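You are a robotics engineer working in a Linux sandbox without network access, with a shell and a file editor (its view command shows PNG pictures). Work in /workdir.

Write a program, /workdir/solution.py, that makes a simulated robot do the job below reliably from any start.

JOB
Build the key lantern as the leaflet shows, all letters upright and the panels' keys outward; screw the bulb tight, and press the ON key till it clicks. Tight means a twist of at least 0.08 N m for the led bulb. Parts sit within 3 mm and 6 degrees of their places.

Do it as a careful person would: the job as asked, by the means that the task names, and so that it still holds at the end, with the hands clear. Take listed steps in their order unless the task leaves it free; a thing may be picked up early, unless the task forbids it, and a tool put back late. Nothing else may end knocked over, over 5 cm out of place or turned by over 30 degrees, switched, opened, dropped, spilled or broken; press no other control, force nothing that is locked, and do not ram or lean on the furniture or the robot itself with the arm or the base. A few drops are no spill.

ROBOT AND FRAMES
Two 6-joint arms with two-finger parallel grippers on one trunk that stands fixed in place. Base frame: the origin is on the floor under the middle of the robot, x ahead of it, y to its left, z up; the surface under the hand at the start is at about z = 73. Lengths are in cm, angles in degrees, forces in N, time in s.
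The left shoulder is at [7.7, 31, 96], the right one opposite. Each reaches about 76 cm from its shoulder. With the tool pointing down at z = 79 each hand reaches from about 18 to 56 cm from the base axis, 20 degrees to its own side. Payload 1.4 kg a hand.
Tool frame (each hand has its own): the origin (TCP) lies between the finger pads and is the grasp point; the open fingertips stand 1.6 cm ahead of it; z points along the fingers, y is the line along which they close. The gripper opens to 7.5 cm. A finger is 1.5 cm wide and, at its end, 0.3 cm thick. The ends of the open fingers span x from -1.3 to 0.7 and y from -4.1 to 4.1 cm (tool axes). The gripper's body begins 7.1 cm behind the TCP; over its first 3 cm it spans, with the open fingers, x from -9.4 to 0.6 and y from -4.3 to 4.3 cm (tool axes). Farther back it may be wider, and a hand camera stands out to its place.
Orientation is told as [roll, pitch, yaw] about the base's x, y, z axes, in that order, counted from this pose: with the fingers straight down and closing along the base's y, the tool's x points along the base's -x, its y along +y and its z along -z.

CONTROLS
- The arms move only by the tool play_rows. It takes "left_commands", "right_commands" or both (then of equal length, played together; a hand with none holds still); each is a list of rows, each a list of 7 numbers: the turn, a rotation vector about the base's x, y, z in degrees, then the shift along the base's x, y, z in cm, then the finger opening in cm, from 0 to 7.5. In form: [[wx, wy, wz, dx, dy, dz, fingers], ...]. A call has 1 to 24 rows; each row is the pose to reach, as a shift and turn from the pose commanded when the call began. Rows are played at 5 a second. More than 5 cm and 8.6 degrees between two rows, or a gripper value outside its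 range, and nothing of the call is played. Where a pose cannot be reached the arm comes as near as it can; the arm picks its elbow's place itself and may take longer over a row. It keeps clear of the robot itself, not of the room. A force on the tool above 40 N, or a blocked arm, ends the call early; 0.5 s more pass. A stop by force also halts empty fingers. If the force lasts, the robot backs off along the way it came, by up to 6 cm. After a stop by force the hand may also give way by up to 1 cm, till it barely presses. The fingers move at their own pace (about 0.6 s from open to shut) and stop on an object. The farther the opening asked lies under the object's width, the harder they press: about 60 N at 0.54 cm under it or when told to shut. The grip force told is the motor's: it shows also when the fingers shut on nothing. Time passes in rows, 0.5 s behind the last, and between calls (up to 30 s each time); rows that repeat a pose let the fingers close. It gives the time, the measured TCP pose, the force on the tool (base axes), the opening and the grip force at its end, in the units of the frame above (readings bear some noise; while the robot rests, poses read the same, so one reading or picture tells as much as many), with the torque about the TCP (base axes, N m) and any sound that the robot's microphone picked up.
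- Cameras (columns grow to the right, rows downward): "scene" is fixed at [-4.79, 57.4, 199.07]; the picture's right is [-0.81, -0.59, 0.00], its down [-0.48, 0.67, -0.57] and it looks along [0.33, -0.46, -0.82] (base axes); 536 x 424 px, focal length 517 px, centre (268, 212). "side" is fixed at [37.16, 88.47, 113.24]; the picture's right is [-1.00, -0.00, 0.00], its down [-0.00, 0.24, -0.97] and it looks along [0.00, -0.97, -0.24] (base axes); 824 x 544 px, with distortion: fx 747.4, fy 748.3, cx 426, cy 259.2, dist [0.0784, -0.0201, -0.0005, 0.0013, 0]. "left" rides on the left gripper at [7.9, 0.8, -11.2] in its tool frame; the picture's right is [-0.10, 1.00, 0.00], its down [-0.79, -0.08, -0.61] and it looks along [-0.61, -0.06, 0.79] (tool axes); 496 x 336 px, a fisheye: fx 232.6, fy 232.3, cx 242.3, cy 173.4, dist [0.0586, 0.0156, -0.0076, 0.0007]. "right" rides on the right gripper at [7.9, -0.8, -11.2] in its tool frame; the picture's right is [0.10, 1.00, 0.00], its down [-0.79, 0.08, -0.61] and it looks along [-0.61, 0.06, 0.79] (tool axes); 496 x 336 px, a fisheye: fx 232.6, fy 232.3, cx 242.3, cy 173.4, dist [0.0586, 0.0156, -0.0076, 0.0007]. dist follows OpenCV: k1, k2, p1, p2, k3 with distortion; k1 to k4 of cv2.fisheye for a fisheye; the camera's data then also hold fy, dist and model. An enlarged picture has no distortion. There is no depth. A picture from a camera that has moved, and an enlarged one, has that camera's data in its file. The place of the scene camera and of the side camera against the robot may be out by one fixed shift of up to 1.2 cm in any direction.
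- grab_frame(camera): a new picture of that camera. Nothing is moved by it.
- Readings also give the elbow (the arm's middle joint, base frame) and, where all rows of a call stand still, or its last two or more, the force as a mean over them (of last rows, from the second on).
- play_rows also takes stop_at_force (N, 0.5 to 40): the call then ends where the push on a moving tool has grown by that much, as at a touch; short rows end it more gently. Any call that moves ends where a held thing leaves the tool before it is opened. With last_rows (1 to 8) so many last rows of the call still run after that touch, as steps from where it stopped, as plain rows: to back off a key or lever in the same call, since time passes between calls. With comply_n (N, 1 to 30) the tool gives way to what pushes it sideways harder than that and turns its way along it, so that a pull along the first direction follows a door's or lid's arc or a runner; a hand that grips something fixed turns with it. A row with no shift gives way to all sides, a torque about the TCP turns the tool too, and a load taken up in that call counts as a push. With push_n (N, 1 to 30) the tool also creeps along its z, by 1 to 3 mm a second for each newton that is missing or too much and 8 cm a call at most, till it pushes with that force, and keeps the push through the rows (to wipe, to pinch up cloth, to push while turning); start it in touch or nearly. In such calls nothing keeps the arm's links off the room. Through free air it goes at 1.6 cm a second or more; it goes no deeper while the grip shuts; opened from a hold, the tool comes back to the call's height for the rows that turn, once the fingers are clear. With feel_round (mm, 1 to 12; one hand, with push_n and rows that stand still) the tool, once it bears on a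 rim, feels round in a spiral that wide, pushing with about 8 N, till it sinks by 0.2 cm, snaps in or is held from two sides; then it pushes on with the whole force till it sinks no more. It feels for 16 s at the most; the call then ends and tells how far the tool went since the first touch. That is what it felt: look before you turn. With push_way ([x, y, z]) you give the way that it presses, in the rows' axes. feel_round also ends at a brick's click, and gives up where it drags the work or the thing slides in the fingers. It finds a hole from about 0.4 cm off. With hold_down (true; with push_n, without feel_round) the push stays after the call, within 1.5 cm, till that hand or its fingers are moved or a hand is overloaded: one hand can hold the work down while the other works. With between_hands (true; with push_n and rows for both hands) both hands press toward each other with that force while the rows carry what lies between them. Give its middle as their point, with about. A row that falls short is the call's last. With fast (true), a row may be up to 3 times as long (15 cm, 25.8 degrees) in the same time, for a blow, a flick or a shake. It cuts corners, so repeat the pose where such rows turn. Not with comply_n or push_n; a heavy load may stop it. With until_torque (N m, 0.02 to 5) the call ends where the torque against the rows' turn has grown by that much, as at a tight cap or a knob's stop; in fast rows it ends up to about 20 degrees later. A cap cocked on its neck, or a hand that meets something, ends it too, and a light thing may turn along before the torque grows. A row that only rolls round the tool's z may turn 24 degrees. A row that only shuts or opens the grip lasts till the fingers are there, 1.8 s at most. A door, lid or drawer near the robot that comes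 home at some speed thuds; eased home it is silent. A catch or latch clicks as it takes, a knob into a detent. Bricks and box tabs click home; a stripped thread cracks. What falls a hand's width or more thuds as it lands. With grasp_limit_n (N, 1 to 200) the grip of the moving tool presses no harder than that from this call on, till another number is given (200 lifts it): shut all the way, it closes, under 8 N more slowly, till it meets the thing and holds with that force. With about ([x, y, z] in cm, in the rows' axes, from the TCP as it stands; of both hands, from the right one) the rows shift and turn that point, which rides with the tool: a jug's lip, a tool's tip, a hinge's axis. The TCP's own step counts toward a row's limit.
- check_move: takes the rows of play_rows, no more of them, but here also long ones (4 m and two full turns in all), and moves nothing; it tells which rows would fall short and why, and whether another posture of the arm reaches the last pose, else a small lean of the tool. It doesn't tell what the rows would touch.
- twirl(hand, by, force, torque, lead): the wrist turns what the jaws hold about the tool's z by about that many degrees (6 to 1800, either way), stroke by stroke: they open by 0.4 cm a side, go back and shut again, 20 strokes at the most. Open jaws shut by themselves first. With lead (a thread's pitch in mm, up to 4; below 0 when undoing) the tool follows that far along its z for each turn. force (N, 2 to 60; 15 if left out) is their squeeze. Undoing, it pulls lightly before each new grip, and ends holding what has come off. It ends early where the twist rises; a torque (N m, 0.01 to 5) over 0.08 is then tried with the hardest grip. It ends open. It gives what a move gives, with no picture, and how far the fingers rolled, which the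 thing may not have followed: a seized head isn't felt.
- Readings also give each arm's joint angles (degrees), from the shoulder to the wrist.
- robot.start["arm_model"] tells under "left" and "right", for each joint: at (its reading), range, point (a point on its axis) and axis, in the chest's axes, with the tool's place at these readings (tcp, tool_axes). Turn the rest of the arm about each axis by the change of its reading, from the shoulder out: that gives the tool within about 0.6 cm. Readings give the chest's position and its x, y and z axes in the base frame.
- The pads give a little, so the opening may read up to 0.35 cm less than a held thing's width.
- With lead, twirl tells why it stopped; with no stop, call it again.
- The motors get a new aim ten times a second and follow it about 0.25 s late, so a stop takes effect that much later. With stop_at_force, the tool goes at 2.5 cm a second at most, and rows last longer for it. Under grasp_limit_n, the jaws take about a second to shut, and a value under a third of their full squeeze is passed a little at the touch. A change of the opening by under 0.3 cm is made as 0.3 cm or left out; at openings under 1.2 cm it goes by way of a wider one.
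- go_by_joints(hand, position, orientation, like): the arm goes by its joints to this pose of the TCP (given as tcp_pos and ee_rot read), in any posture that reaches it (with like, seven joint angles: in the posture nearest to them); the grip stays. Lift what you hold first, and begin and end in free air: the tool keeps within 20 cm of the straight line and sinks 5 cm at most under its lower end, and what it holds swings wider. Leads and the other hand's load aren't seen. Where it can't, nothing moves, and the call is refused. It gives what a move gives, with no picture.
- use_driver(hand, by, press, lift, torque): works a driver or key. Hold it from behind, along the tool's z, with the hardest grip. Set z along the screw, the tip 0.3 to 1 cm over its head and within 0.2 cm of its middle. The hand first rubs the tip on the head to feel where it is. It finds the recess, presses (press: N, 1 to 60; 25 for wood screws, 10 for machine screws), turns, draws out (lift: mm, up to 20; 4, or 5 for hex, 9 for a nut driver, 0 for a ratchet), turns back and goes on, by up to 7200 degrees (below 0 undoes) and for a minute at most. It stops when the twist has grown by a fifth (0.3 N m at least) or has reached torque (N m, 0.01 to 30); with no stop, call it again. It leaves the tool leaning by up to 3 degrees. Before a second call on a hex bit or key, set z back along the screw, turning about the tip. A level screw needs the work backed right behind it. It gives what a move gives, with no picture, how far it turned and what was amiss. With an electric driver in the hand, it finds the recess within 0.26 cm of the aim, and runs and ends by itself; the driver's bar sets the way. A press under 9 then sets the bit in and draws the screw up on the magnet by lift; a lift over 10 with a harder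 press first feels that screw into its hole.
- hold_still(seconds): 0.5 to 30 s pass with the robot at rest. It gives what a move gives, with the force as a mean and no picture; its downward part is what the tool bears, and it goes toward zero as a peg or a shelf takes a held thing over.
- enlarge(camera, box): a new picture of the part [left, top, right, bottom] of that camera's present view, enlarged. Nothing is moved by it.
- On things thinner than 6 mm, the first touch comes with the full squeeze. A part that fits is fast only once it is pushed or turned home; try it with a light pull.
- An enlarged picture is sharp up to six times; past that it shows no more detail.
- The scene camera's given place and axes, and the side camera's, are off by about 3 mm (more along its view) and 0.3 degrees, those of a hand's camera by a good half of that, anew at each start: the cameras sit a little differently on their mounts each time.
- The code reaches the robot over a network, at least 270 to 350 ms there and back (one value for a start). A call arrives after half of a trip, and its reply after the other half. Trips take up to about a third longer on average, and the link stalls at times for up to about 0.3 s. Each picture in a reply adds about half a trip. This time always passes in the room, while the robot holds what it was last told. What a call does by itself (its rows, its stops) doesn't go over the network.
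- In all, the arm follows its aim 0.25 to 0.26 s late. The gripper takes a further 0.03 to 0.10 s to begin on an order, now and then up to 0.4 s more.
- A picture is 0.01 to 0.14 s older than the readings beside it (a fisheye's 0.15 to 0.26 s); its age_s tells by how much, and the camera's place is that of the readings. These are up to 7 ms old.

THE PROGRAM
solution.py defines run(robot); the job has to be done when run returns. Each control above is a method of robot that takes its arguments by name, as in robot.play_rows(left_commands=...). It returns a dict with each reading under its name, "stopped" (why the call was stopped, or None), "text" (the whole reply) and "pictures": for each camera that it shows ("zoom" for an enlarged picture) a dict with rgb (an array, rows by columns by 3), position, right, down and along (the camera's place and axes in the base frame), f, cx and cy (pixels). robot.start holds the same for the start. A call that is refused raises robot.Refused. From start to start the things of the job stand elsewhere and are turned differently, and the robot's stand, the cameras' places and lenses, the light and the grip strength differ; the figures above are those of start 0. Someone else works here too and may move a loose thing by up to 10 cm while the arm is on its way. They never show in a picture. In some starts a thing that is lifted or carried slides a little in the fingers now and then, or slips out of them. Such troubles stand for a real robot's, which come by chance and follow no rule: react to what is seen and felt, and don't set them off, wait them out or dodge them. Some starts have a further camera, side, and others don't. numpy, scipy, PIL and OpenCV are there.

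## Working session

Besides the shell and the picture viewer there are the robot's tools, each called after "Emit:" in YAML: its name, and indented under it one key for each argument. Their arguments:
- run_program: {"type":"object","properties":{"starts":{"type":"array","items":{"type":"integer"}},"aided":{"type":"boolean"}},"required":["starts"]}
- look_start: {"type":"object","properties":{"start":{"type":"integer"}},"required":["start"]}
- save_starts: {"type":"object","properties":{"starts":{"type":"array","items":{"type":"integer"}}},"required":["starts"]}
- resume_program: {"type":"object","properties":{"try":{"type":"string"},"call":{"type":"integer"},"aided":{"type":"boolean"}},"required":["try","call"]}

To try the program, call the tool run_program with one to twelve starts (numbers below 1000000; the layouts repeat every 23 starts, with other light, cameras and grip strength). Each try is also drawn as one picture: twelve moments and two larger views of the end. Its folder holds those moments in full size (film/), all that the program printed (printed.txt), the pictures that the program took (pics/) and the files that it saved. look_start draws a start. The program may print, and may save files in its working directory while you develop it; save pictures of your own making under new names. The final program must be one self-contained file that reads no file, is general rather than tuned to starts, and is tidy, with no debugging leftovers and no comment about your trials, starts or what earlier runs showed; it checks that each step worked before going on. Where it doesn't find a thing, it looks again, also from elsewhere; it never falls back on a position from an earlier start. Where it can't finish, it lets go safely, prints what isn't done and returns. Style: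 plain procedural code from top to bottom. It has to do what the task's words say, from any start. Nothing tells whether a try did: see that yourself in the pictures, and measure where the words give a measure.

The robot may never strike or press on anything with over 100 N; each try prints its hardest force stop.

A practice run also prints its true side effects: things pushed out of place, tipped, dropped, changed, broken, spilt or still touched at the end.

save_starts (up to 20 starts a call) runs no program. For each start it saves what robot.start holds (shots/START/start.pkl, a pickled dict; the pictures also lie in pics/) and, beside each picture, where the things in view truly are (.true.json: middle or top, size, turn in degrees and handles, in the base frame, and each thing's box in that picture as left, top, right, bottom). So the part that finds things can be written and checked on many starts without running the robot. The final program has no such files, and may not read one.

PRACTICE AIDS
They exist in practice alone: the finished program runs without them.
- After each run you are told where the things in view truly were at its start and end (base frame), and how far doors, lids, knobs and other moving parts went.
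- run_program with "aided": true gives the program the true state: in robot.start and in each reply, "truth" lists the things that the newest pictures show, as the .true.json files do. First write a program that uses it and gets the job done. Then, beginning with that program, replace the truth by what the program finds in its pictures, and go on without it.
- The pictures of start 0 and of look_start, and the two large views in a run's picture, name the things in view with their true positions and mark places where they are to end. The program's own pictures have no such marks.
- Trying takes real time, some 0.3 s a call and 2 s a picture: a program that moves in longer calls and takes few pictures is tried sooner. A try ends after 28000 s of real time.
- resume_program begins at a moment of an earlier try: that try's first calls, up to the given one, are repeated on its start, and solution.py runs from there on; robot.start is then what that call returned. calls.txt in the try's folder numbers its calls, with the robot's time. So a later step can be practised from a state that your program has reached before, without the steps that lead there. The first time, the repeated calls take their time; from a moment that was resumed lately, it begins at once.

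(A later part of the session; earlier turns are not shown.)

```bash
cd /workdir; cat src/00* src/10* src/20* 2>/dev/null
```

```text
"""Builds the key lantern and presses its ON key.

Lengths are in cm and angles in degrees. A pose is a 4 x 4 matrix, and a twist is a small turn (radians)
and shift. The hand cameras match edge models of the parts. One Kalman filter holds the parts' poses and
the errors of the arms, so every picture also calibrates the arm that took it.
"""
import itertools
from types import SimpleNamespace

import cv2
import numpy as np
from scipy.spatial import ConvexHull
from scipy.spatial.transform import Rotation

cv2.setNumThreads(1)
norm = np.linalg.norm
random = np.random.default_rng(0)
HANDS = ("left", "right")
OTHER = {"left": "right", "right": "left"}
TABLE = 73.0


class Trouble(Exception):
    """A step did not work."""


# ---------------------------------------------------------------- poses (all take arrays as well)

def shift(x=0.0, y=0.0, z=0.0):
    steps = np.stack(np.broadcast_arrays(x, y, z), -1)
    poses = np.tile(np.eye(4), steps.shape[:-1] + (1, 1))
    poses[..., :3, 3] = steps
    return poses


def turn(x=0.0, y=0.0, z=0.0):
    vectors = np.radians(np.stack(np.broadcast_arrays(x, y, z), -1))
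    poses = np.tile(np.eye(4), vectors.shape[:-1] + (1, 1))
    poses[..., :3, :3] = Rotation.from_rotvec(vectors.reshape(-1, 3)).as_matrix().reshape(vectors.shape + (3,))
    return poses


def turn_of(poses):
    """The rotation vectors of poses."""
    matrices = poses[..., :3, :3]
    return Rotation.from_matrix(matrices.reshape(-1, 3, 3)).as_rotvec(degrees=True).reshape(matrices.shape[:-1])


def inverse(poses):
    return np.linalg.inv(poses)


def products(*factors):
    """Every product of one pose from each factor."""
    result = np.eye(4)[None]
    for factor in factors:
        result = (result[:, None] @ np.reshape(factor, (1, -1, 4, 4))).reshape(-1, 4, 4)
    return result


def carry(poses, points):
    return np.asarray(points, float) @ np.swapaxes(poses[..., :3, :3], -1, -2) + poses[..., None, :3, 3]


def unit(vectors):
    return vectors / np.maximum(norm(vectors, axis=-1, keepdims=True), 1e-9)


def twisted(twist):
    return shift(*twist[3:]) @ turn(*np.degrees(twist[:3]))


def adjoint(pose):
    """Maps a twist in the pose's own frame to the frame that the pose is given in."""
    axes = pose[:3, :3]
    return np.block([[axes, np.zeros((3, 3))], [np.cross(pose[:3, 3], axes.T).T, axes]])


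def yaw_of(pose):
    return np.degrees(np.arctan2(pose[1, 0] - pose[0, 1], pose[0, 0] + pose[1, 1]))


def tilt_of(poses):
    return np.degrees(np.arccos(np.clip(poses[..., 2, 2], -1, 1)))


def between(start, end, shares):
    """Poses on the straight way from start to end."""
    shares = np.asarray(shares, float)
    poses = turn(*np.outer(turn_of(end @ inverse(start)), shares)) @ start
    poses[:, :3, 3] = start[:3, 3] + np.outer(shares, end[:3, 3] - start[:3, 3])
    return poses


QUARTERS = turn(z=[0, 90, 180, 270])
DOWN = turn(y=180)


# ---------------------------------------------------------------- shapes
# A shape holds lists of: lines (sharp edges), cones and balls (round outlines), hulls (what hides things),
# bounds (what a hand must not hit) and spots (points of a known colour).

def shape(*parts, **own):
    keys = ("lines", "cones", "balls", "hulls", "bounds", "spots")
    return {key: [item for part in parts + (own,) for item in part.get(key, [])] for key in keys}


def oblong(width, depth, z, x=0.0, y=0.0):
    return np.array([[x + a * width / 2, y + b * depth / 2, z] for a, b in ((1, 1), (-1, 1), (-1, -1), (1, -1))])


def square(side, z, x=0.0, y=0.0):
    return oblong(side, side, z, x, y)


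def circle(radius, z, x=0.0, y=0.0, count=24):
    angles = np.linspace(0, 2 * np.pi, count, endpoint=False)
    return np.c_[x + radius * np.cos(angles), y + radius * np.sin(angles), np.full(count, z)]


def wires(*rings):
    """The edges round each ring and from each ring to the next."""
    pairs = [(ring, np.roll(ring, 1, 0)) for ring in rings] + list(zip(rings, rings[1:]))
    return {"lines": [line for pair in pairs for line in np.stack(pair, 1)]}


def hull(*rings):
    return {"hulls": [np.unique(ConvexHull(np.concatenate(rings)).equations.round(6), axis=0)]}


def bound(*rings, rounded=False):
    low, high = np.concatenate(rings).min(0), np.concatenate(rings).max(0)
    half = (high - low) / 2
    return {"bounds": [np.r_[low + half, (0, 0, half[2], half[0]) if rounded else (*half, 0)]]}


def block(*rings):
    return shape(wires(*rings), hull(*rings), bound(*rings))


def lathe(*profile, x=0.0, y=0.0, rims=True):
    """A convex turned body from (radius, z) pairs."""
    rings = [circle(radius, z, x, y) for radius, z in profile]
    return shape(*[wires(ring) for ring in rings if rims], hull(*rings), bound(*rings, rounded=True),
                 cones=[(x, y, *low, *high) for low, high in zip(profile, profile[1:])])


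def spots(colour, weight, *points):
    return {"spots": [(colour, weight, np.concatenate(points))]}


def around(ring, count=3):
    """Points spread along a ring's sides."""
    return np.concatenate([ring + share * (np.roll(ring, 1, 0) - ring) for share in np.arange(count) / count])


def plinth_shape(width=14.0, depth=17.2, height=3.0, hole=1.06, bore=0.71, socket=1.3, socket_top=2.22,
                 collar=2.16, collar_top=0.8, chamfer=0.2, housing=1.5, housing_top=0.5, stem=0.5, stem_top=0.95):
    top = oblong(width, depth, 0, 0, -1.6)
    return shape(
        block(top - (0, 0, height), top), *[wires(square(hole, 0, x, y)) for x, y, _ in square(10, 0)],
        lathe((collar, 0), (collar, collar_top - chamfer), (collar - chamfer, collar_top)),
        lathe((socket, collar_top), (socket, socket_top)), wires(circle(bore, socket_top)),
        block(square(housing, 0, *SWITCH), square(housing, housing_top, *SWITCH)),
        block(square(stem, housing_top, *SWITCH), square(stem, stem_top, *SWITCH)),
        spots("walnut", 0.7, around(oblong(12.5, 15.5, 0, 0, -1.6), 5), around(square(7, 0))),
        spots("white", 0.3, circle(1, socket_top, count=8)),
        spots("walnut", -0.5, around(oblong(17, 20.2, -1.5, 0, -1.6), 5)))


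def board_shape(width=25.0, depth=24.0, height=0.9):
    return shape(block(oblong(width, depth, -height), oblong(width, depth, 0)),
                 spots("green", 1, around(oblong(23.5, 22.5, 0), 10)),
                 spots("green", -1, around(oblong(27, 26, 0), 10)))


def post_board_shape(length=21.0, width=2.8, height=2.1, y=8.73):
    rack = oblong(length, width, height, 0, y)
    return shape(board_shape(), block(rack * (1, 1, 0), rack), spots("green", -0.6, around(rack, 6)),
                 spots("green", 0.3, around(oblong(18, 3, 0, 0, 3), 5)))


def panel_board_shape(span=5.03, rail=0.74, length=18.9, height=3.0, x=7.5, y=-6.0, ring=1.6, bore=0.73, top=1.43):
    rails = [oblong(rail, length, height, -5 + side * span) for side in (-1, 1)]
    sheets = [oblong(7, 0, z, -5, row) for row in PANEL_ROWS for z in (9, 10.5)]
    return shape(board_shape(), *[block(rail * (1, 1, 0), rail) for rail in rails],
                 lathe((ring, 0), (ring, top), x=x, y=y), wires(circle(bore, top, x, y)),
                 spots("yellow", 0.7, *sheets), spots("green", -0.3, circle(1.2, top, x, y, 8)))


def post_shape(side=1.8, height=11.2, groove=0.49, floor=0.37, peg=0.71, peg_top=12.33, tip=0.35, chamfer=0.19,
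               tenon=1.0, tenon_end=-2.0):
    """The origin is at the foot of the body, and the grooves face +x and +y."""
    s, g, f = side / 2, groove / 2, floor
    section = np.array([(-s, -s, 0), (s, -s, 0), (s, -g, 0), (f, -g, 0), (f, g, 0), (s, g, 0), (s, s, 0),
                        (g, s, 0), (g, f, 0), (-g, f, 0), (-g, s, 0), (-s, s, 0)])
    pieces = [(-s, f, -s, f), (-s, s, -s, -g), (-s, -g, -s, s), (g, s, g, s)]
    return shape(
        wires(section, section + (0, 0, height)), bound(section, section + (0, 0, height)),
        *[hull(list(itertools.product(piece[:2], piece[2:], (0, height)))) for piece in pieces],
        block(square(peg, height), square(peg, peg_top - chamfer), square(tip, peg_top)),
        block(square(tenon - 2 * chamfer, tenon_end), square(tenon, tenon_end + chamfer), square(tenon, 0)),
        spots("beech", 1, np.outer(np.arange(-1, 12), (0, 0, 1))), spots("beech", -1, *[square(4.4, z) for z in (1, 5, 10)]))


def panel_shape(width=9.1, height=11.0, thick=0.41, pitch=1.92, row=1.71, key=1.745, face=1.325, rise=0.965):
    """The origin is at the middle of the lower edge, and the keys face -y."""
    keys = [carry(shift((i - 1.5) * pitch, -thick / 2, row + j * pitch) @ turn(x=90), [square(key, 0), square(face, rise)])
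            for i in range(4) for j in range(4)]
    return shape(block(oblong(width, thick, 0), oblong(width, thick, height)), bound(*np.concatenate(keys)),
                 *[shape(wires(*rings), hull(*rings)) for rings in keys],
                 spots("yellow", 1, around(oblong(8, 0, 9)), around(oblong(8, 0, 10.4)), np.linspace((-4.2, 0, 0.5), (4.2, 0, 0.5), 4)),
                 spots("yellow", -1, around(oblong(9, 0, 12)), [(x, 0, z) for x in (-5.5, 5.5) for z in (1, 5, 10)]))


def frame_shape(side=12.6, height=1.18, window=7.2, hole=0.78):
    bar = oblong(side, (side - window) / 2, 0, 0, (side + window) / 4)
    bars = [carry(quarter, [bar, bar + (0, 0, height)]) for quarter in QUARTERS]
    return shape(wires(square(side, 0), square(side, height)), wires(square(window, 0), square(window, height)),
                 *[wires(square(hole, height, x, y)) for x, y, _ in square(10, 0)],
                 *[shape(hull(*rings), bound(*rings)) for rings in bars],
                 spots("walnut", 1, around(square(11.5, height), 5), around(square(8.3, height), 4)),
                 spots("walnut", -0.5, around(square(4.5, 0.6))), spots("walnut", -0.5, around(square(15, 0.6), 5)))


def roof_shape(side=8.24, edge=0.34, top=7.63, height=0.67, plug=7.0, depth=0.7, stem=0.5, neck=1.5, knob=0.9, crown=2.6):
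    """The origin is under the plate, where it rests on the frame."""
    return shape(block(square(side, 0), square(side, edge), square(top, height)),
                 block(square(plug, -depth), square(plug, 0)), lathe((stem, height), (stem, neck)),
                 lathe((knob, neck), (knob, crown - 0.2), (knob - 0.2, crown)),
                 spots("beech", 0.5, around(square(6.8, height), 4), around(square(4, height))),
                 spots("brass", 0.5, circle(0.5, 2, count=8)), spots("beech", -0.4, around(square(10, 0), 4)),
                 spots("brass", -0.5, circle(2, 1, count=8)))


def tube_shape(outer=2.5, inner=2.2, height=8.0):
    """The origin is at the middle."""
    ends = (-height / 2, height / 2)
    return shape(lathe(*[(outer, z) for z in ends]), *[wires(circle(inner, z)) for z in ends],
                 spots("white", 1, *[circle(2.2, z, count=8) for z in (-3.6, -1.2, 1.2, 3.6)]),
                 spots("white", -0.8, *[circle(4.2, z, count=8) for z in (-5.2, 0, 5.2)]))


def bulb_shape(globe=1.75, waist=1.3, waist_z=-1.25, neck=0.72, neck_z=-2.48, base=0.66, base_z=-3.73, tip=0.3, end=-4.05):
    """The origin is at the middle of the globe, and the screw base points along -z."""
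    rings = [circle(globe * np.cos(angle), globe * np.sin(angle), count=10) for angle in np.linspace(-1.2, 1.2, 5)]
    return shape(hull(*rings), bound(*rings, rounded=True), {"balls": [globe]},
                 lathe((neck, neck_z), (waist, waist_z), rims=False), wires(circle(neck, neck_z)),
                 lathe((tip, end), (base, base_z), (base, neck_z), rims=False), wires(circle(base, base_z)),
                 spots("white", 0.7, circle(1.2, 0, count=8), circle(0.5, 1.1, count=4)),
                 spots("white", 0.3, circle(0.3, -2.3, count=4)),
                 spots("white", -1, circle(3, 0, count=8), circle(1.5, 2.7, count=4), circle(2, -3, count=4)))


def keycap_shape(side=1.75, waist=0.92, top=1.485, height=1.37, mouth=0.85, tall=0.643, o_x=-0.313, o_wide=0.617,
                 n_x=0.328, n_wide=0.516, pen=0.124):
    """The origin is at the middle of the underside, and the word ON stands upright along +y."""
    a, b, c = n_wide / 2, tall / 2, n_wide / 2 - pen
    letter_n = np.array([(-a, -b), (-c, -b), (-c, b - 0.2), (c, -b), (a, -b), (a, b), (c, b), (c, 0.2 - b), (-c, b), (-a, b)])
    letter_o = [circle(1, 0, count=12) * (o_wide / 2 - inset, b - inset, 0) + (o_x, 0, height) for inset in (0, pen)]
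    return shape(block(square(side, 0), square(side, waist), square(top, height)), wires(square(mouth, 0)),
                 *[wires(ring) for ring in letter_o],
                 wires(np.c_[letter_n + (n_x, 0), np.full(10, height)]),
                 spots("red", 1, square(1.3, 0.2), square(1.1, 0.9), around(square(0.6, 0.5))),
                 spots("red", -1, circle(2, 0.7, count=8), square(2, -0.9), square(2, 2.3)))


def leaflet_shape(width=42.0, length=29.7):
    """The origin is at the middle of the lower edge, and the print faces -y."""
    sheet, low = oblong(width, 0.2, 0, 0, 0.1), [(x, 0, z) for x in (-1, 1) for z in (1, 3, 5, 7, 9)]
    return shape(wires(np.r_[sheet[2:], sheet[:1:-1] + (0, 0, length)]), hull(sheet, sheet + (0, 0, length)),
                 bound(sheet, sheet + (0, 3, length)),
                 spots("white", 1, np.linspace((-20, 0, 0.6), (20, 0, 0.6), 14), np.multiply(low, (20.3, 1, 1))),
                 spots("white", -1, np.linspace((-20, -1, -0.5), (20, -1, -0.5), 14), np.multiply(low, (22, 1, 1))))


def hand_hulls(opening):
    """What the fingers and the palm hide, in the tool's frame."""
    x, z, thick = np.transpose([(0.75, 1.7, 0.4), (-0.55, 1.7, 0.4), (-1.4, 0.7, 0.6), (-4.8, -2.3, 1.9),
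                                (0.75, -4.5, 2.8), (-7, -4.5, 2.8)])
    inner = np.full(len(x), opening / 2 - 0.12)
    sides = [hull(np.c_[x, side * inner, z], np.c_[x, side * (opening / 2 + thick), z]) for side in (-1, 1)]
    return shape(*sides, hull(*[oblong(10.4, max(opening + 5.8, 8.8), z, -4.4) for z in (-3.9, -14)]))["hulls"]


SWITCH = (0.0, -8.5)
PANEL_ROWS = (-8.1, -2.7, 2.7, 8.1)
POSTS = [f"post {number}" for number in range(1, 5)]
PANELS = [f"panel {number}" for number in range(1, 5)]
SHAPES = {"plinth": plinth_shape(), "post board": post_board_shape(), "panel board": panel_board_shape(),
          "keycap": keycap_shape(), "bulb": bulb_shape(), "tube": tube_shape(), "frame": frame_shape(),
          "roof": roof_shape(), "leaflet": leaflet_shape(),
          **dict.fromkeys(POSTS, post_shape()), **dict.fromkeys(PANELS, panel_shape())}
SUPPORTS = ("plinth", "post board", "panel board")
STANDING = (*SUPPORTS, "leaflet")

# The ways a thing can rest on a level top, and by how many degrees it may be tilted out of them.
RESTS = {"plinth": ([shift(z=3.2)], 0.1), "post board": ([shift(z=0.9)], 0.1), "panel board": ([shift(z=0.9)], 0.1),
         "leaflet": ([turn(x=-27)], 1), "frame": ([shift()], 3), "roof": ([shift(z=0.7), shift(z=2.2) @ turn(x=152)], 7),
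         "keycap": ([shift(), shift(z=0.9) @ turn(x=90), shift(z=0.5) @ turn(x=35), shift(z=1.35) @ turn(x=180)], 9),
         "bulb": ([shift(z=1.75) @ turn(x=72), shift(z=4)], 12),
         "tube": ([shift(z=z) @ turn(x=tilt) for z, tilt in ((4, 0), (4.3, 30), (4, 60), (2.5, 90))], 10),
         **dict.fromkeys(POSTS, ([shift(z=0.9) @ turn(x=90)], 4)),
         **dict.fromkeys(PANELS, ([shift(z=0.2) @ turn(x=-90), shift(z=1.17) @ turn(x=90)], 6))}


def kind(name):
    return name.rstrip(" 1234")
```

```bash
cd /workdir; cat src/30* src/40* src/50*
```

```text
# ---------------------------------------------------------------- the arms' build (the right mirrors the left)

LOWEST = np.array([-148, -88, 2, -88, 2, -118.0])
HIGHEST = np.array([173, 118, 175, 88, 178, 118.0])
UPPER_ARM, FOREARM, WRIST, TOOL = 26.4, (24.5, 6.0), 7.4, np.array([4.4, 0, 16.63])
SHOULDER = np.array([6, 30, 96.0])
STIFFNESS = np.array([80, 80, 80, 10, 10, 10.0])  # N m per radian
MIRROR = {"left": np.eye(4), "right": np.diag([1.0, -1, 1, 1])}


def links(hand, joints):
    """The poses of upper arm, forearm, wrist and tool."""
    q = np.moveaxis(np.asarray(joints, float), -1, 0)
    upper = shift(*SHOULDER) @ turn(z=-q[0]) @ shift(2) @ turn(y=q[1])
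    fore = upper @ shift(z=UPPER_ARM) @ turn(y=q[2] - 90)
    wrist = fore @ shift(FOREARM[0], 0, FOREARM[1]) @ turn(y=q[3] - 90)
    tool = wrist @ shift(z=-WRIST) @ turn(x=q[4] - 90) @ turn(z=q[5]) @ DOWN @ shift(*TOOL)
    return [MIRROR[hand] @ link @ MIRROR[hand] for link in (upper, fore, wrist, tool)]


def forward(hand, joints):
    return links(hand, joints)[-1]


def backward(hand, poses):
    """The joint angles for tool poses, and the room left before the arm is stretched (about in degrees)."""
    poses = MIRROR[hand] @ poses @ MIRROR[hand]
    axes = poses[..., :3, :3]
    x, y, z = np.moveaxis(poses[..., :3, 3] - axes @ TOOL - SHOULDER, -1, 0)
    heading = np.arctan2(y, x)
    cos, sin = np.cos(heading)[..., None], np.sin(heading)[..., None]
    ahead, aside = cos * axes[..., 0, :] + sin * axes[..., 1, :], cos * axes[..., 1, :] - sin * axes[..., 0, :]
    pitch = np.arctan2(-ahead[..., 2], -axes[..., 2, 2])
    out, up = np.hypot(x, y) - 2 + WRIST * np.sin(pitch), z + WRIST * np.cos(pitch)
    reach, fore = np.hypot(out, up), np.hypot(*FOREARM)
    bend = np.arccos(np.clip((reach ** 2 - UPPER_ARM ** 2 - fore ** 2) / (2 * UPPER_ARM * fore), -1, 1))
    shoulder = np.arctan2(out, up) - np.arctan2(fore * np.sin(bend), UPPER_ARM + fore * np.cos(bend))
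    elbow = bend + np.arctan2(FOREARM[1], FOREARM[0])
    joints = [-heading, shoulder, elbow, pitch + np.pi - shoulder - elbow, np.arccos(np.clip(-aside[..., 2], -1, 1)),
              np.arctan2(-aside[..., 0], aside[..., 1])]
    return np.degrees(np.stack(joints, -1)), 6 * (UPPER_ARM + fore - reach)


def jacobian(hand, joints):
    """The tool's twist in the base frame, about the base's origin, per degree of each joint."""
    poses = forward(hand, joints + np.r_[np.zeros((1, 6)), 0.001 * np.eye(6)])
    steps = poses[1:] @ inverse(poses[0])
    return np.c_[np.radians(turn_of(steps)), steps[:, :3, 3]].T / 0.001


def gravity(joints):
    """How the arm's weight loads each joint, roughly."""
    upper, fore, wrist = np.sin(np.radians(np.cumsum(joints[..., 1:4], -1) - (0, 13.8, 0))).T
    loads = np.zeros(np.shape(joints))
    loads[..., 3] = 0.15 * wrist * np.sin(np.radians(joints[..., 4]))
    loads[..., 2] = loads[..., 3] + 0.45 * fore
    loads[..., 1] = loads[..., 2] + 0.8 * upper
    return loads


# Balls that fill the arm, as (x, y, z, radius) in the frame of their link.
FINGER_BALLS = np.array([(x, radius, z, radius) for z, radius, row in (
    (1.42, 0.18, (-0.28, 0.1, 0.48)), (0.8, 0.28, (-0.85, -0.25, 0.38)), (0, 0.38, (-1.5, -0.6, 0.28)),
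    (-1, 0.6, (-2.3, -1.1, 0.05)), (-2.2, 0.87, (-3.3, -1.8, -0.2)), (-3.6, 1.15, (-5.5, -3, -0.5)),
    (-5, 1.35, (-8.2, -5.7, -3.2, -0.7))) for x in row])
LINK_BALLS = [np.array(balls, float) for balls in (
    [(0, 0, z, 5) for z in (12, 19, 26)],
    [(x, 0, 6, 4.5) for x in (4, 10, 16)] + [(21, 0, 3, 4.5)],
    [(0, 0, 0, 4.5), (0, 0, -7.4, 4), (4.5, 0, -7.4, 3.4), (7, 0, -7.4, 3.4), (0, 0, -4, 4)],
    [(x, y, -6.6, 1.35) for x in (-8.2, -5.7, -3.2, -0.7) for y in (-3.1, -1, 1, 3.1)]
    + [(-4.4, 0, -10, 3.3), (-4.4, 0, -13, 3.3), (-8.3, 0, -9, 1.8), (9, 0, -12.5, 2.6)]
    + [(x, 0, -12.3, 1.1) for x in (0, 2, 4, 6)])]


def hand_balls(opening):
    return np.concatenate(LINK_BALLS[3:] + [(FINGER_BALLS + (0, opening / 2, 0, 0)) * (1, side, 1, 1) for side in (-1, 1)])

# ---------------------------------------------------------------- what the robot believes
# Each node has a pose on its parent (None is the room, and a hand's name its tool). The filter's state holds
# a twist for each node and, for each arm, the errors of its joints (offset, sag under weight, slack) and
# a shift of the whole arm.

CAMERAS = {hand: f"{hand} camera" for hand in HANDS}
SLOTS = {hand: slice(21 * i, 21 * i + 21) for i, hand in enumerate(HANDS)}
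SLOTS.update({name: slice(42 + 6 * i, 48 + 6 * i) for i, name in enumerate([*CAMERAS.values(), *SHAPES])})
SIZE = 42 + 6 * (len(SLOTS) - 2)
SLACK = np.array([0.17, 0.16, 0.16, 0.26, 0.24, 0.24])
BACKLASH = np.array([0.12, 0.08, 0.04, 0.02, 0.09, 0.07])

world = SimpleNamespace(robot=None, poses={}, parents={}, errors={}, covariance=None, arms={}, placed={}, notes={})


def joint_error(hand, joints):
    """What the true joint angles have over their readings, backlash aside."""
    offset, sag, slack = world.errors[hand][:18].reshape(3, 6)
    return offset + sag * gravity(joints) + slack


def joints_now(hand):
    arm = world.arms[hand]
    return arm.read + joint_error(hand, arm.read) - arm.side * BACKLASH


def base_of(hand):
    return shift(*world.errors[hand][18:])


def tool_at(hand, joints):
    return base_of(hand) @ forward(hand, joints)


def where(name):
    """The pose of a node or a tool in the base frame."""
    if name is None:
        return np.eye(4)
    if name in HANDS:
        return tool_at(name, joints_now(name))
    return where(world.parents[name]) @ world.poses[name]


def sensitivity(name):
    """How the filter's state moves a node, as a twist in the base frame."""
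    if name is not None and name not in HANDS:
        matrix = sensitivity(world.parents[name])
        matrix[:, SLOTS[name]] = adjoint(where(name))
        return matrix
    matrix = np.zeros((6, SIZE))
    if name in HANDS:
        moves = adjoint(base_of(name)) @ jacobian(name, joints_now(name))
        matrix[:, SLOTS[name]] = np.c_[moves, moves * gravity(world.arms[name].read), moves, np.eye(6)[:, 3:]]
    return matrix


def relative_sensitivity(name, other):
    """How the filter's state moves a node against another, as a twist in the node's own frame."""
    return adjoint(inverse(where(name))) @ (sensitivity(name) - sensitivity(other))


def correct(change):
    for hand in HANDS:
        world.errors[hand] = world.errors[hand] + change[SLOTS[hand]]
    for name in world.poses:
        world.poses[name] = world.poses[name] @ twisted(change[SLOTS[name]])


def observe(rows, misfit, noise):
    """Updates the filter with a linear measurement."""
    gain = world.covariance @ rows.T @ np.linalg.inv(rows @ world.covariance @ rows.T + np.diag(np.square(noise)))
    world.covariance = world.covariance - gain @ rows @ world.covariance
    correct(gain @ misfit)


def loosen(name, angle, length, frame=None):
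    """Adds doubt to a node's pose, about the axes of a frame (by default the base's axes at the node)."""
    pose = where(name)
    to_own = adjoint(inverse(pose) @ (shift(*pose[:3, 3]) if frame is None else frame))
    spread = np.r_[np.radians(angle) * np.ones(3), length * np.ones(3)]
    world.covariance[SLOTS[name], SLOTS[name]] += to_own * spread ** 2 @ to_own.T


def assume(name, parent, pose, angle, length, frame=None):
    """Starts a node afresh at a pose on its parent."""
    world.parents[name], world.poses[name] = parent, pose
    world.covariance[SLOTS[name], :] = world.covariance[:, SLOTS[name]] = 0
    loosen(name, angle, length, frame)


def hand_over(name, parent):
    """Gives a node another parent and leaves it where it is."""
    change = np.eye(SIZE)
    change[SLOTS[name]] = relative_sensitivity(name, parent)
    world.covariance = change @ world.covariance @ change.T
    world.poses[name], world.parents[name] = inverse(where(parent)) @ where(name), parent


def forget(name):
    world.poses.pop(name, None)
    world.parents.pop(name, None)


def children(name):
    return [child for child in world.poses if world.parents[child] == name and child in SHAPES]


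def known(name):
    return name is None or name in HANDS or name in world.poses and known(world.parents[name])


def things():
    return [name for name in SHAPES if known(name)]


def middle_of(name):
    bounds = np.array(SHAPES[name]["bounds"])
    return carry(where(name), [(bounds[:, :3] + bounds[:, 3:6]).max(0) / 2 + (bounds[:, :3] - bounds[:, 3:6]).min(0) / 2])[0]


def size_of(name):
    """The radius of a ball round a thing."""
    return norm(carry(where(name), skin(SHAPES[name]["bounds"])) - middle_of(name), axis=1).max()


def snapshot():
    return dict(world.poses), dict(world.parents), dict(world.errors), world.covariance.copy()


def restore(saved):
    world.poses, world.parents, world.errors, world.covariance = (item.copy() for item in saved)


def renew_slack(hand, travel):
    """A joint that has travelled takes up its slack anew."""
    kept = np.exp(-travel / 12)
    world.errors[hand] = world.errors[hand] * np.r_[np.ones(12), kept, np.ones(3)]
    scale, index = np.ones(SIZE), np.arange(SIZE)[SLOTS[hand]][12:18]
    scale[index] = kept
    world.covariance *= np.outer(scale, scale)
    world.covariance[index, index] += (1 - kept ** 2) * SLACK ** 2


# ---------------------------------------------------------------- keeping clear

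ROOM = [(shift(), (60, 0, TABLE - 10, 45, 100, 10, 0)), (shift(), (-2, 0, 45, 15, 45, 46, 0))]


def load_of(hand):
    """The things that move with a hand."""
    held = children(hand)
    return held + [child for name in held for child in children(name)]


def arm_balls(hand, joints, opening):
    groups = LINK_BALLS[:3] + [hand_balls(opening)]
    centres = [carry(base_of(hand) @ link, balls[:, :3]) for link, balls in zip(links(hand, joints), groups)]
    return np.concatenate(centres, -2), np.concatenate(groups)[:, 3]


def obstacles(hand, skip=()):
    """All that an arm must not hit: the room, the things and the other arm (with no hand given, neither arm)."""
    items = ROOM + world.notes["unseen"]
    for name in things():
        if name not in skip and not (hand and name in load_of(hand)):
            items += [(where(name), bounds) for bounds in SHAPES[name]["bounds"]]
    if hand:
        other = OTHER[hand]
        centres, radii = arm_balls(other, joints_now(other), world.arms[other].width)
        items += [(shift(), (*centre, 0, 0, radius + 3, radius + 3)) for centre, radius in zip(centres, radii) if radius > 1.3]
    return scene_of(items)


def scene_of(items):
    frames, bounds = (np.array(column, float) for column in zip(*items))
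    return inverse(frames @ shift(*bounds[:, :3].T)), bounds[:, 3:]


def gaps(points, frame, size):
    """How far points lie outside one bound."""
    over = np.abs(points @ frame[:3, :3].T + frame[:3, 3]) - size[:3]
    x, y, z = np.moveaxis(over, -1, 0)
    flat = np.hypot(np.maximum(x, 0), np.maximum(y, 0)) + np.minimum(np.maximum(x, y), 0) - size[3]
    return np.hypot(np.maximum(flat, 0), np.maximum(z, 0)) + np.minimum(np.maximum(flat, z), 0)


def clearance(centres, radii, scene, enough=4.0):
    """The least gap between balls (last axis but one) and a scene, up to a gap that is enough."""
    shape, centres = centres.shape[:-1], centres.reshape(-1, 3)
    least, radii = np.full(len(centres), enough), np.broadcast_to(radii, shape).ravel()
    lowest = centres[:, 2] - radii - enough
    for frame, size in zip(*scene):
        middle = -frame[:3, 3] @ frame[:3, :3]
        extent = (size[:3] + (size[3], size[3], 0)) @ np.abs(frame[:3, :3])
        near = np.flatnonzero(lowest < middle[2] + extent[2])
        for axis in (1, 0):
            near = near[np.abs(centres[near, axis] - middle[axis]) < extent[axis] + enough + radii[near]]
        least[near] = np.minimum(least[near], gaps(centres[near], frame, size) - radii[near])
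    return least.reshape(shape).min(-1)


def skin(bounds):
    """Points on some bounds."""
    points = []
    for x, y, z, a, b, c, radius in bounds:
        for level in np.linspace(z - c, z + c, 2 + int(c)):
            points.append(circle(radius + a, level, x, y, 8) if radius else around(oblong(2 * a, 2 * b, level, x, y), 1 + int(max(a, b))))
    return np.concatenate(points)


def room_for(hand, joints, scene, opening, load=None):
    """The clearance of an arm in each posture, with a load given as points in the tool's frame."""
    centres, radii = arm_balls(hand, joints, opening)
    if load is not None:
        centres = np.concatenate([centres, carry(tool_at(hand, joints), load)], -2)
        radii = np.r_[radii, np.zeros(len(load))]
    return clearance(centres, radii, scene)


def reach(hand, poses):
    """The true joint angles for tool poses, and their margin to the arm's limits."""
    joints, stretch = backward(hand, inverse(base_of(hand)) @ poses)
    read = joints - world.errors[hand][:6]
    return joints, np.minimum(np.minimum(read - LOWEST, HIGHEST - read).min(-1), stretch)


# ---------------------------------------------------------------- moving the arms

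FRICTION = np.array([0.38, 1.2, 0.85, 0.85, 0.72, 0.75])
WEIGHTS = {"plinth": 4.5, "keycap": 0, "bulb": 0.15, "tube": 0.4, "post": 0.2, "panel": 0.6, "frame": 0.8, "roof": 0.7}


def read_pose(reply, hand):
    axes = Rotation.from_euler("xyz", reply[f"{hand}_ee_rot"], degrees=True).as_matrix()
    pose = shift(*reply[f"{hand}_tcp_pos"])
    pose[:3, :3] = axes
    return pose @ DOWN


def read_joints(reply, hand):
    return (backward(hand, read_pose(reply, hand))[0] + np.delete(reply[f"{hand}_joint angles"], 2)) / 2


def take_readings(reply):
    for hand, arm in world.arms.items():
        joints = read_joints(reply, hand)
        renew_slack(hand, np.maximum(np.abs(joints - arm.read) - 0.1, 0))
        arm.read, arm.width = joints, reply[f"{hand}_gripper_width"]
    world.notes["reply"] = reply
    return reply["stopped"]


def take_charge(hand):
    """Makes the commanded pose known again, by commanding the pose that the arm is in."""
    arm = world.arms[hand]
    arm.aim = np.clip(arm.read, LOWEST + 1, HIGHEST - 1)
    pose = forward(hand, arm.aim)
    angles = Rotation.from_matrix((pose @ DOWN)[:3, :3]).as_euler("xyz", degrees=True)
    try:
        take_readings(world.robot.go_by_joints(hand=hand, position=pose[:3, 3].tolist(), orientation=angles.tolist()))
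    except world.robot.Refused:
        pass


def spaced(hand, corners, length, angle):
    """Postures along a way through corner postures, with steps no longer than given."""
    path = []
    for start, end in zip(corners, corners[1:]):
        poses = forward(hand, np.linspace(start, end, 7))
        far = norm(np.diff(poses[:, :3, 3], axis=0), axis=1).max() / length
        turned = norm(turn_of(poses[1:] @ inverse(poses[:-1])), axis=1).max() / angle
        path += list(np.linspace(start, end, 2 + int(6 * max(far, turned)))[1:])


def play(hand, aims, opening=None, **options):
    """Commands joint angles, one set a row. Returns why the arm stopped early, if it did."""
    arm = world.arms[hand]
    arm.opening = arm.opening if opening is None else float(np.clip(opening, 0, 7.5))
    path = [arm.aim]
    for aim in np.clip(aims, LOWEST + 0.5, HIGHEST - 0.5):
        path += list(spaced(hand, [path[-1], aim], 4.9, 8.4))
    for first in range(1, len(path), 24):
        start, poses = forward(hand, arm.aim), forward(hand, path[first:first + 24])
        rows = np.c_[turn_of(poses @ inverse(start)), poses[:, :3, 3] - start[:3, 3], np.full(len(poses), arm.opening)]
        stopped = take_readings(world.robot.play_rows(**{f"{hand}_commands": rows.tolist()}, **options))
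        arm.aim = path[first:first + 24][-1]
        if stopped:
            take_charge(hand)
            return stopped
    return None


def aims_for(hand, path):
    """The commands that take the true joints along a path: ahead of it by each moving joint's friction."""
    arm = world.arms[hand]
    path = np.asarray(path, float)
    aims, push, last = [], np.zeros(6), joints_now(hand)
    for joints in path:
        moving = np.abs(joints - last) > 0.12
        push, last = np.where(moving, np.sign(joints - last), push), np.where(moving, joints, last)
        arm.side = np.where(push == 0, arm.side, push)
        lag = np.where(push > 0, arm.lag[0], np.where(push < 0, arm.lag[1], arm.lag.mean(0)))
        aims.append(joints - joint_error(hand, joints) + arm.side * BACKLASH + lag)
    return np.array(aims)


def give(hand, joints, force, point):
    """How far each joint gives while the tool exerts a force at a point."""
    moves = jacobian(hand, joints)
    return np.degrees(np.degrees(force @ (moves[3:] + np.cross(moves[:3].T, point).T)) / 100 / STIFFNESS)


def bearing(hand, joints):
    """How far each joint gives under what the hand holds."""
    return sum((give(hand, joints, np.array([0, 0, WEIGHTS[kind(name)]]), carry(
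        tool_at(hand, joints) @ inverse(where(hand)), [middle_of(name)])[0]) for name in children(hand)), np.zeros(6))


def drive(hand, path, opening=None, learn=False):
    """Moves along a path of true joint angles in free air. Slow moves teach the joints' friction."""
    arm, before, load = world.arms[hand], world.arms[hand].read, bearing(hand, path[-1])
    stopped = play(hand, aims_for(hand, path) + np.linspace(bearing(hand, path[0]), load, len(path)), opening)
    if stopped:
        raise Trouble(f"the {hand} arm was stopped: {stopped}")
    for joint in np.flatnonzero(learn & (np.abs(arm.read - before) > 0.7)):
        way = int(arm.side[joint] < 0)
        lag = np.clip(arm.side[joint] * (arm.aim - load - arm.read)[joint], 0.3 * FRICTION[joint], 2 * FRICTION[joint])
        arm.lag[way, joint] += 0.3 * (arm.side[joint] * lag - arm.lag[way, joint])


def raised(hand, joints, count=120):
    """A posture, and random postures above and behind it."""
    pose, heading = tool_at(hand, joints), turn(z=(1 if hand == "right" else -1) * joints[0])
    up, back, pitch = (random.uniform(0, 1, (count, 3)) * random.uniform(0, 1, (count, 1)) * (24, 16, 40)).T
    poses = shift(*pose[:3, 3]) @ heading @ shift(-back, 0, up) @ turn(y=-pitch) @ inverse(heading) @ shift(*-pose[:3, 3]) @ pose
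    found, margin = reach(hand, poses)
    return np.r_[[joints], found[margin > 2]]


def travel(hand, goal, opening=None):
    """Takes an arm and its load to a posture by a way that keeps clear of everything."""
    arm, start, scene = world.arms[hand], joints_now(hand), obstacles(hand)
    load = [carry(inverse(where(hand)) @ where(name), skin(SHAPES[name]["bounds"])) for name in load_of(hand)]
    load = np.concatenate(load) if load else None
    width = arm.width if opening is None else max(arm.width, opening)
    firsts, lasts = raised(hand, start), raised(hand, goal)
    ways = [(start, start, goal, goal)]
    ways += [(start, firsts[random.integers(len(firsts))], lasts[random.integers(len(lasts))], goal) for _ in range(250)]
    ways.sort(key=lambda way: np.abs(np.diff(way, axis=0) * (1, 1, 1, 0.7, 0.7, 0.5)).max(1).sum())
    ends = room_for(hand, np.array([start, goal]), scene, width, load)
    best = (-np.inf, None)
    for way in ways[:20] + ways[20::4]:
        way = [corner for corner, before in zip(way, (None,) + way) if before is None or (corner != before).any()]
        path = spaced(hand, way, 1.5, 5)
        steps = np.arange(1, len(path) + 1)
        wanted = np.minimum(np.minimum(ends[0] + 0.3 * steps - 0.4, ends[1] + 0.3 * steps[::-1] - 0.4), 3)
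        spare = (room_for(hand, path, scene, width, load) - wanted).min()
        best = max(best, (spare, way), key=lambda item: item[0])
        if spare >= 0:
            break
    if best[0] < -2:
        raise Trouble(f"no clear way for the {hand} arm")
    legs = [spaced(hand, leg, 4.2, 7.3) for leg in zip(best[1], best[1][1:])]
    drive(hand, np.concatenate([np.r_[leg, leg[-1:]] for leg in legs]), opening)


def straight(hand, pose, step=1.0, opening=None):
    """Moves the tool to a pose in a straight line."""
    now = where(hand)
    count = 2 + int(max(norm(pose[:3, 3] - now[:3, 3]) / step, norm(turn_of(pose @ inverse(now))) / (3 * step)))
    shares = np.arange(1, count + 1) / count
    path, margin = reach(hand, between(now, pose, 1 - (1 - shares) ** 1.4))
    if margin.min() < 0:
        raise Trouble(f"the {hand} arm cannot reach")
    drive(hand, path, opening, learn=step <= 1)


def settle(hand, pose, tolerance=0.2):
    """Goes straight to a pose, and on until the readings agree."""
    for _ in range(3):
        straight(hand, pose)
        if norm(where(hand)[:3, 3] - pose[:3, 3]) < tolerance:
            break


def fingers(hand, opening, force=200):
    """Moves the fingers alone, with the arm relaxed. Returns their opening."""
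    arm = world.arms[hand]
    play(hand, [arm.read + arm.lag.mean(0)] * 4, opening, grasp_limit_n=force)
    return arm.width


def camera_pose(picture):
    pose = shift(*picture["position"])
    pose[:3, :3] = Rotation.from_matrix(np.array([picture[key] for key in ("right", "down", "along")]).T).as_matrix()
    return pose


def station(hand, far, bearing, pitch, height=98.0):
    """A posture above the table from which the camera looks down and outward."""
    pose = shift(*SHOULDER[:2], height) @ turn(z=bearing) @ shift(far) @ turn(y=-pitch) @ DOWN
    return reach(hand, MIRROR[hand] @ pose @ MIRROR[hand])[0]


def first_doubt(hand):
    """The covariance of an arm's errors. They leave the tool's position nearly right in the middle of its range."""
    joints = station(hand, 40, -10, 0, 80)
    moves = (adjoint(shift(*-forward(hand, joints)[:3, 3])) @ jacobian(hand, joints))[3:]
    ties = np.eye(21)
    ties[18:, :12] = -np.c_[moves, moves * gravity(joints)]
    spread = np.r_[0.7, 0.7, 0.7, 3, 3, 3, np.full(6, 0.7), SLACK, np.full(3, 0.4)]
    return ties * spread ** 2 @ ties.T


def wake_up(robot):
    world.robot, world.covariance = robot, np.zeros((SIZE, SIZE))
    world.notes.update(unseen=[])
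    for hand in HANDS:
        joints, lens = read_joints(robot.start, hand), robot.start["pictures"][hand]
        mount = inverse(forward(hand, joints)) @ camera_pose(lens)
        world.arms[hand] = SimpleNamespace(read=joints, aim=joints, side=np.zeros(6), lag=np.array([FRICTION, -FRICTION]),
                                           opening=7.5, width=7.5, mount=mount, lens=lens)
        world.errors[hand] = np.zeros(21)
        world.covariance[SLOTS[hand], SLOTS[hand]] = first_doubt(hand)
        assume(CAMERAS[hand], hand, mount, 0.25, 0.16)
    for hand in HANDS:
        take_charge(hand)
```

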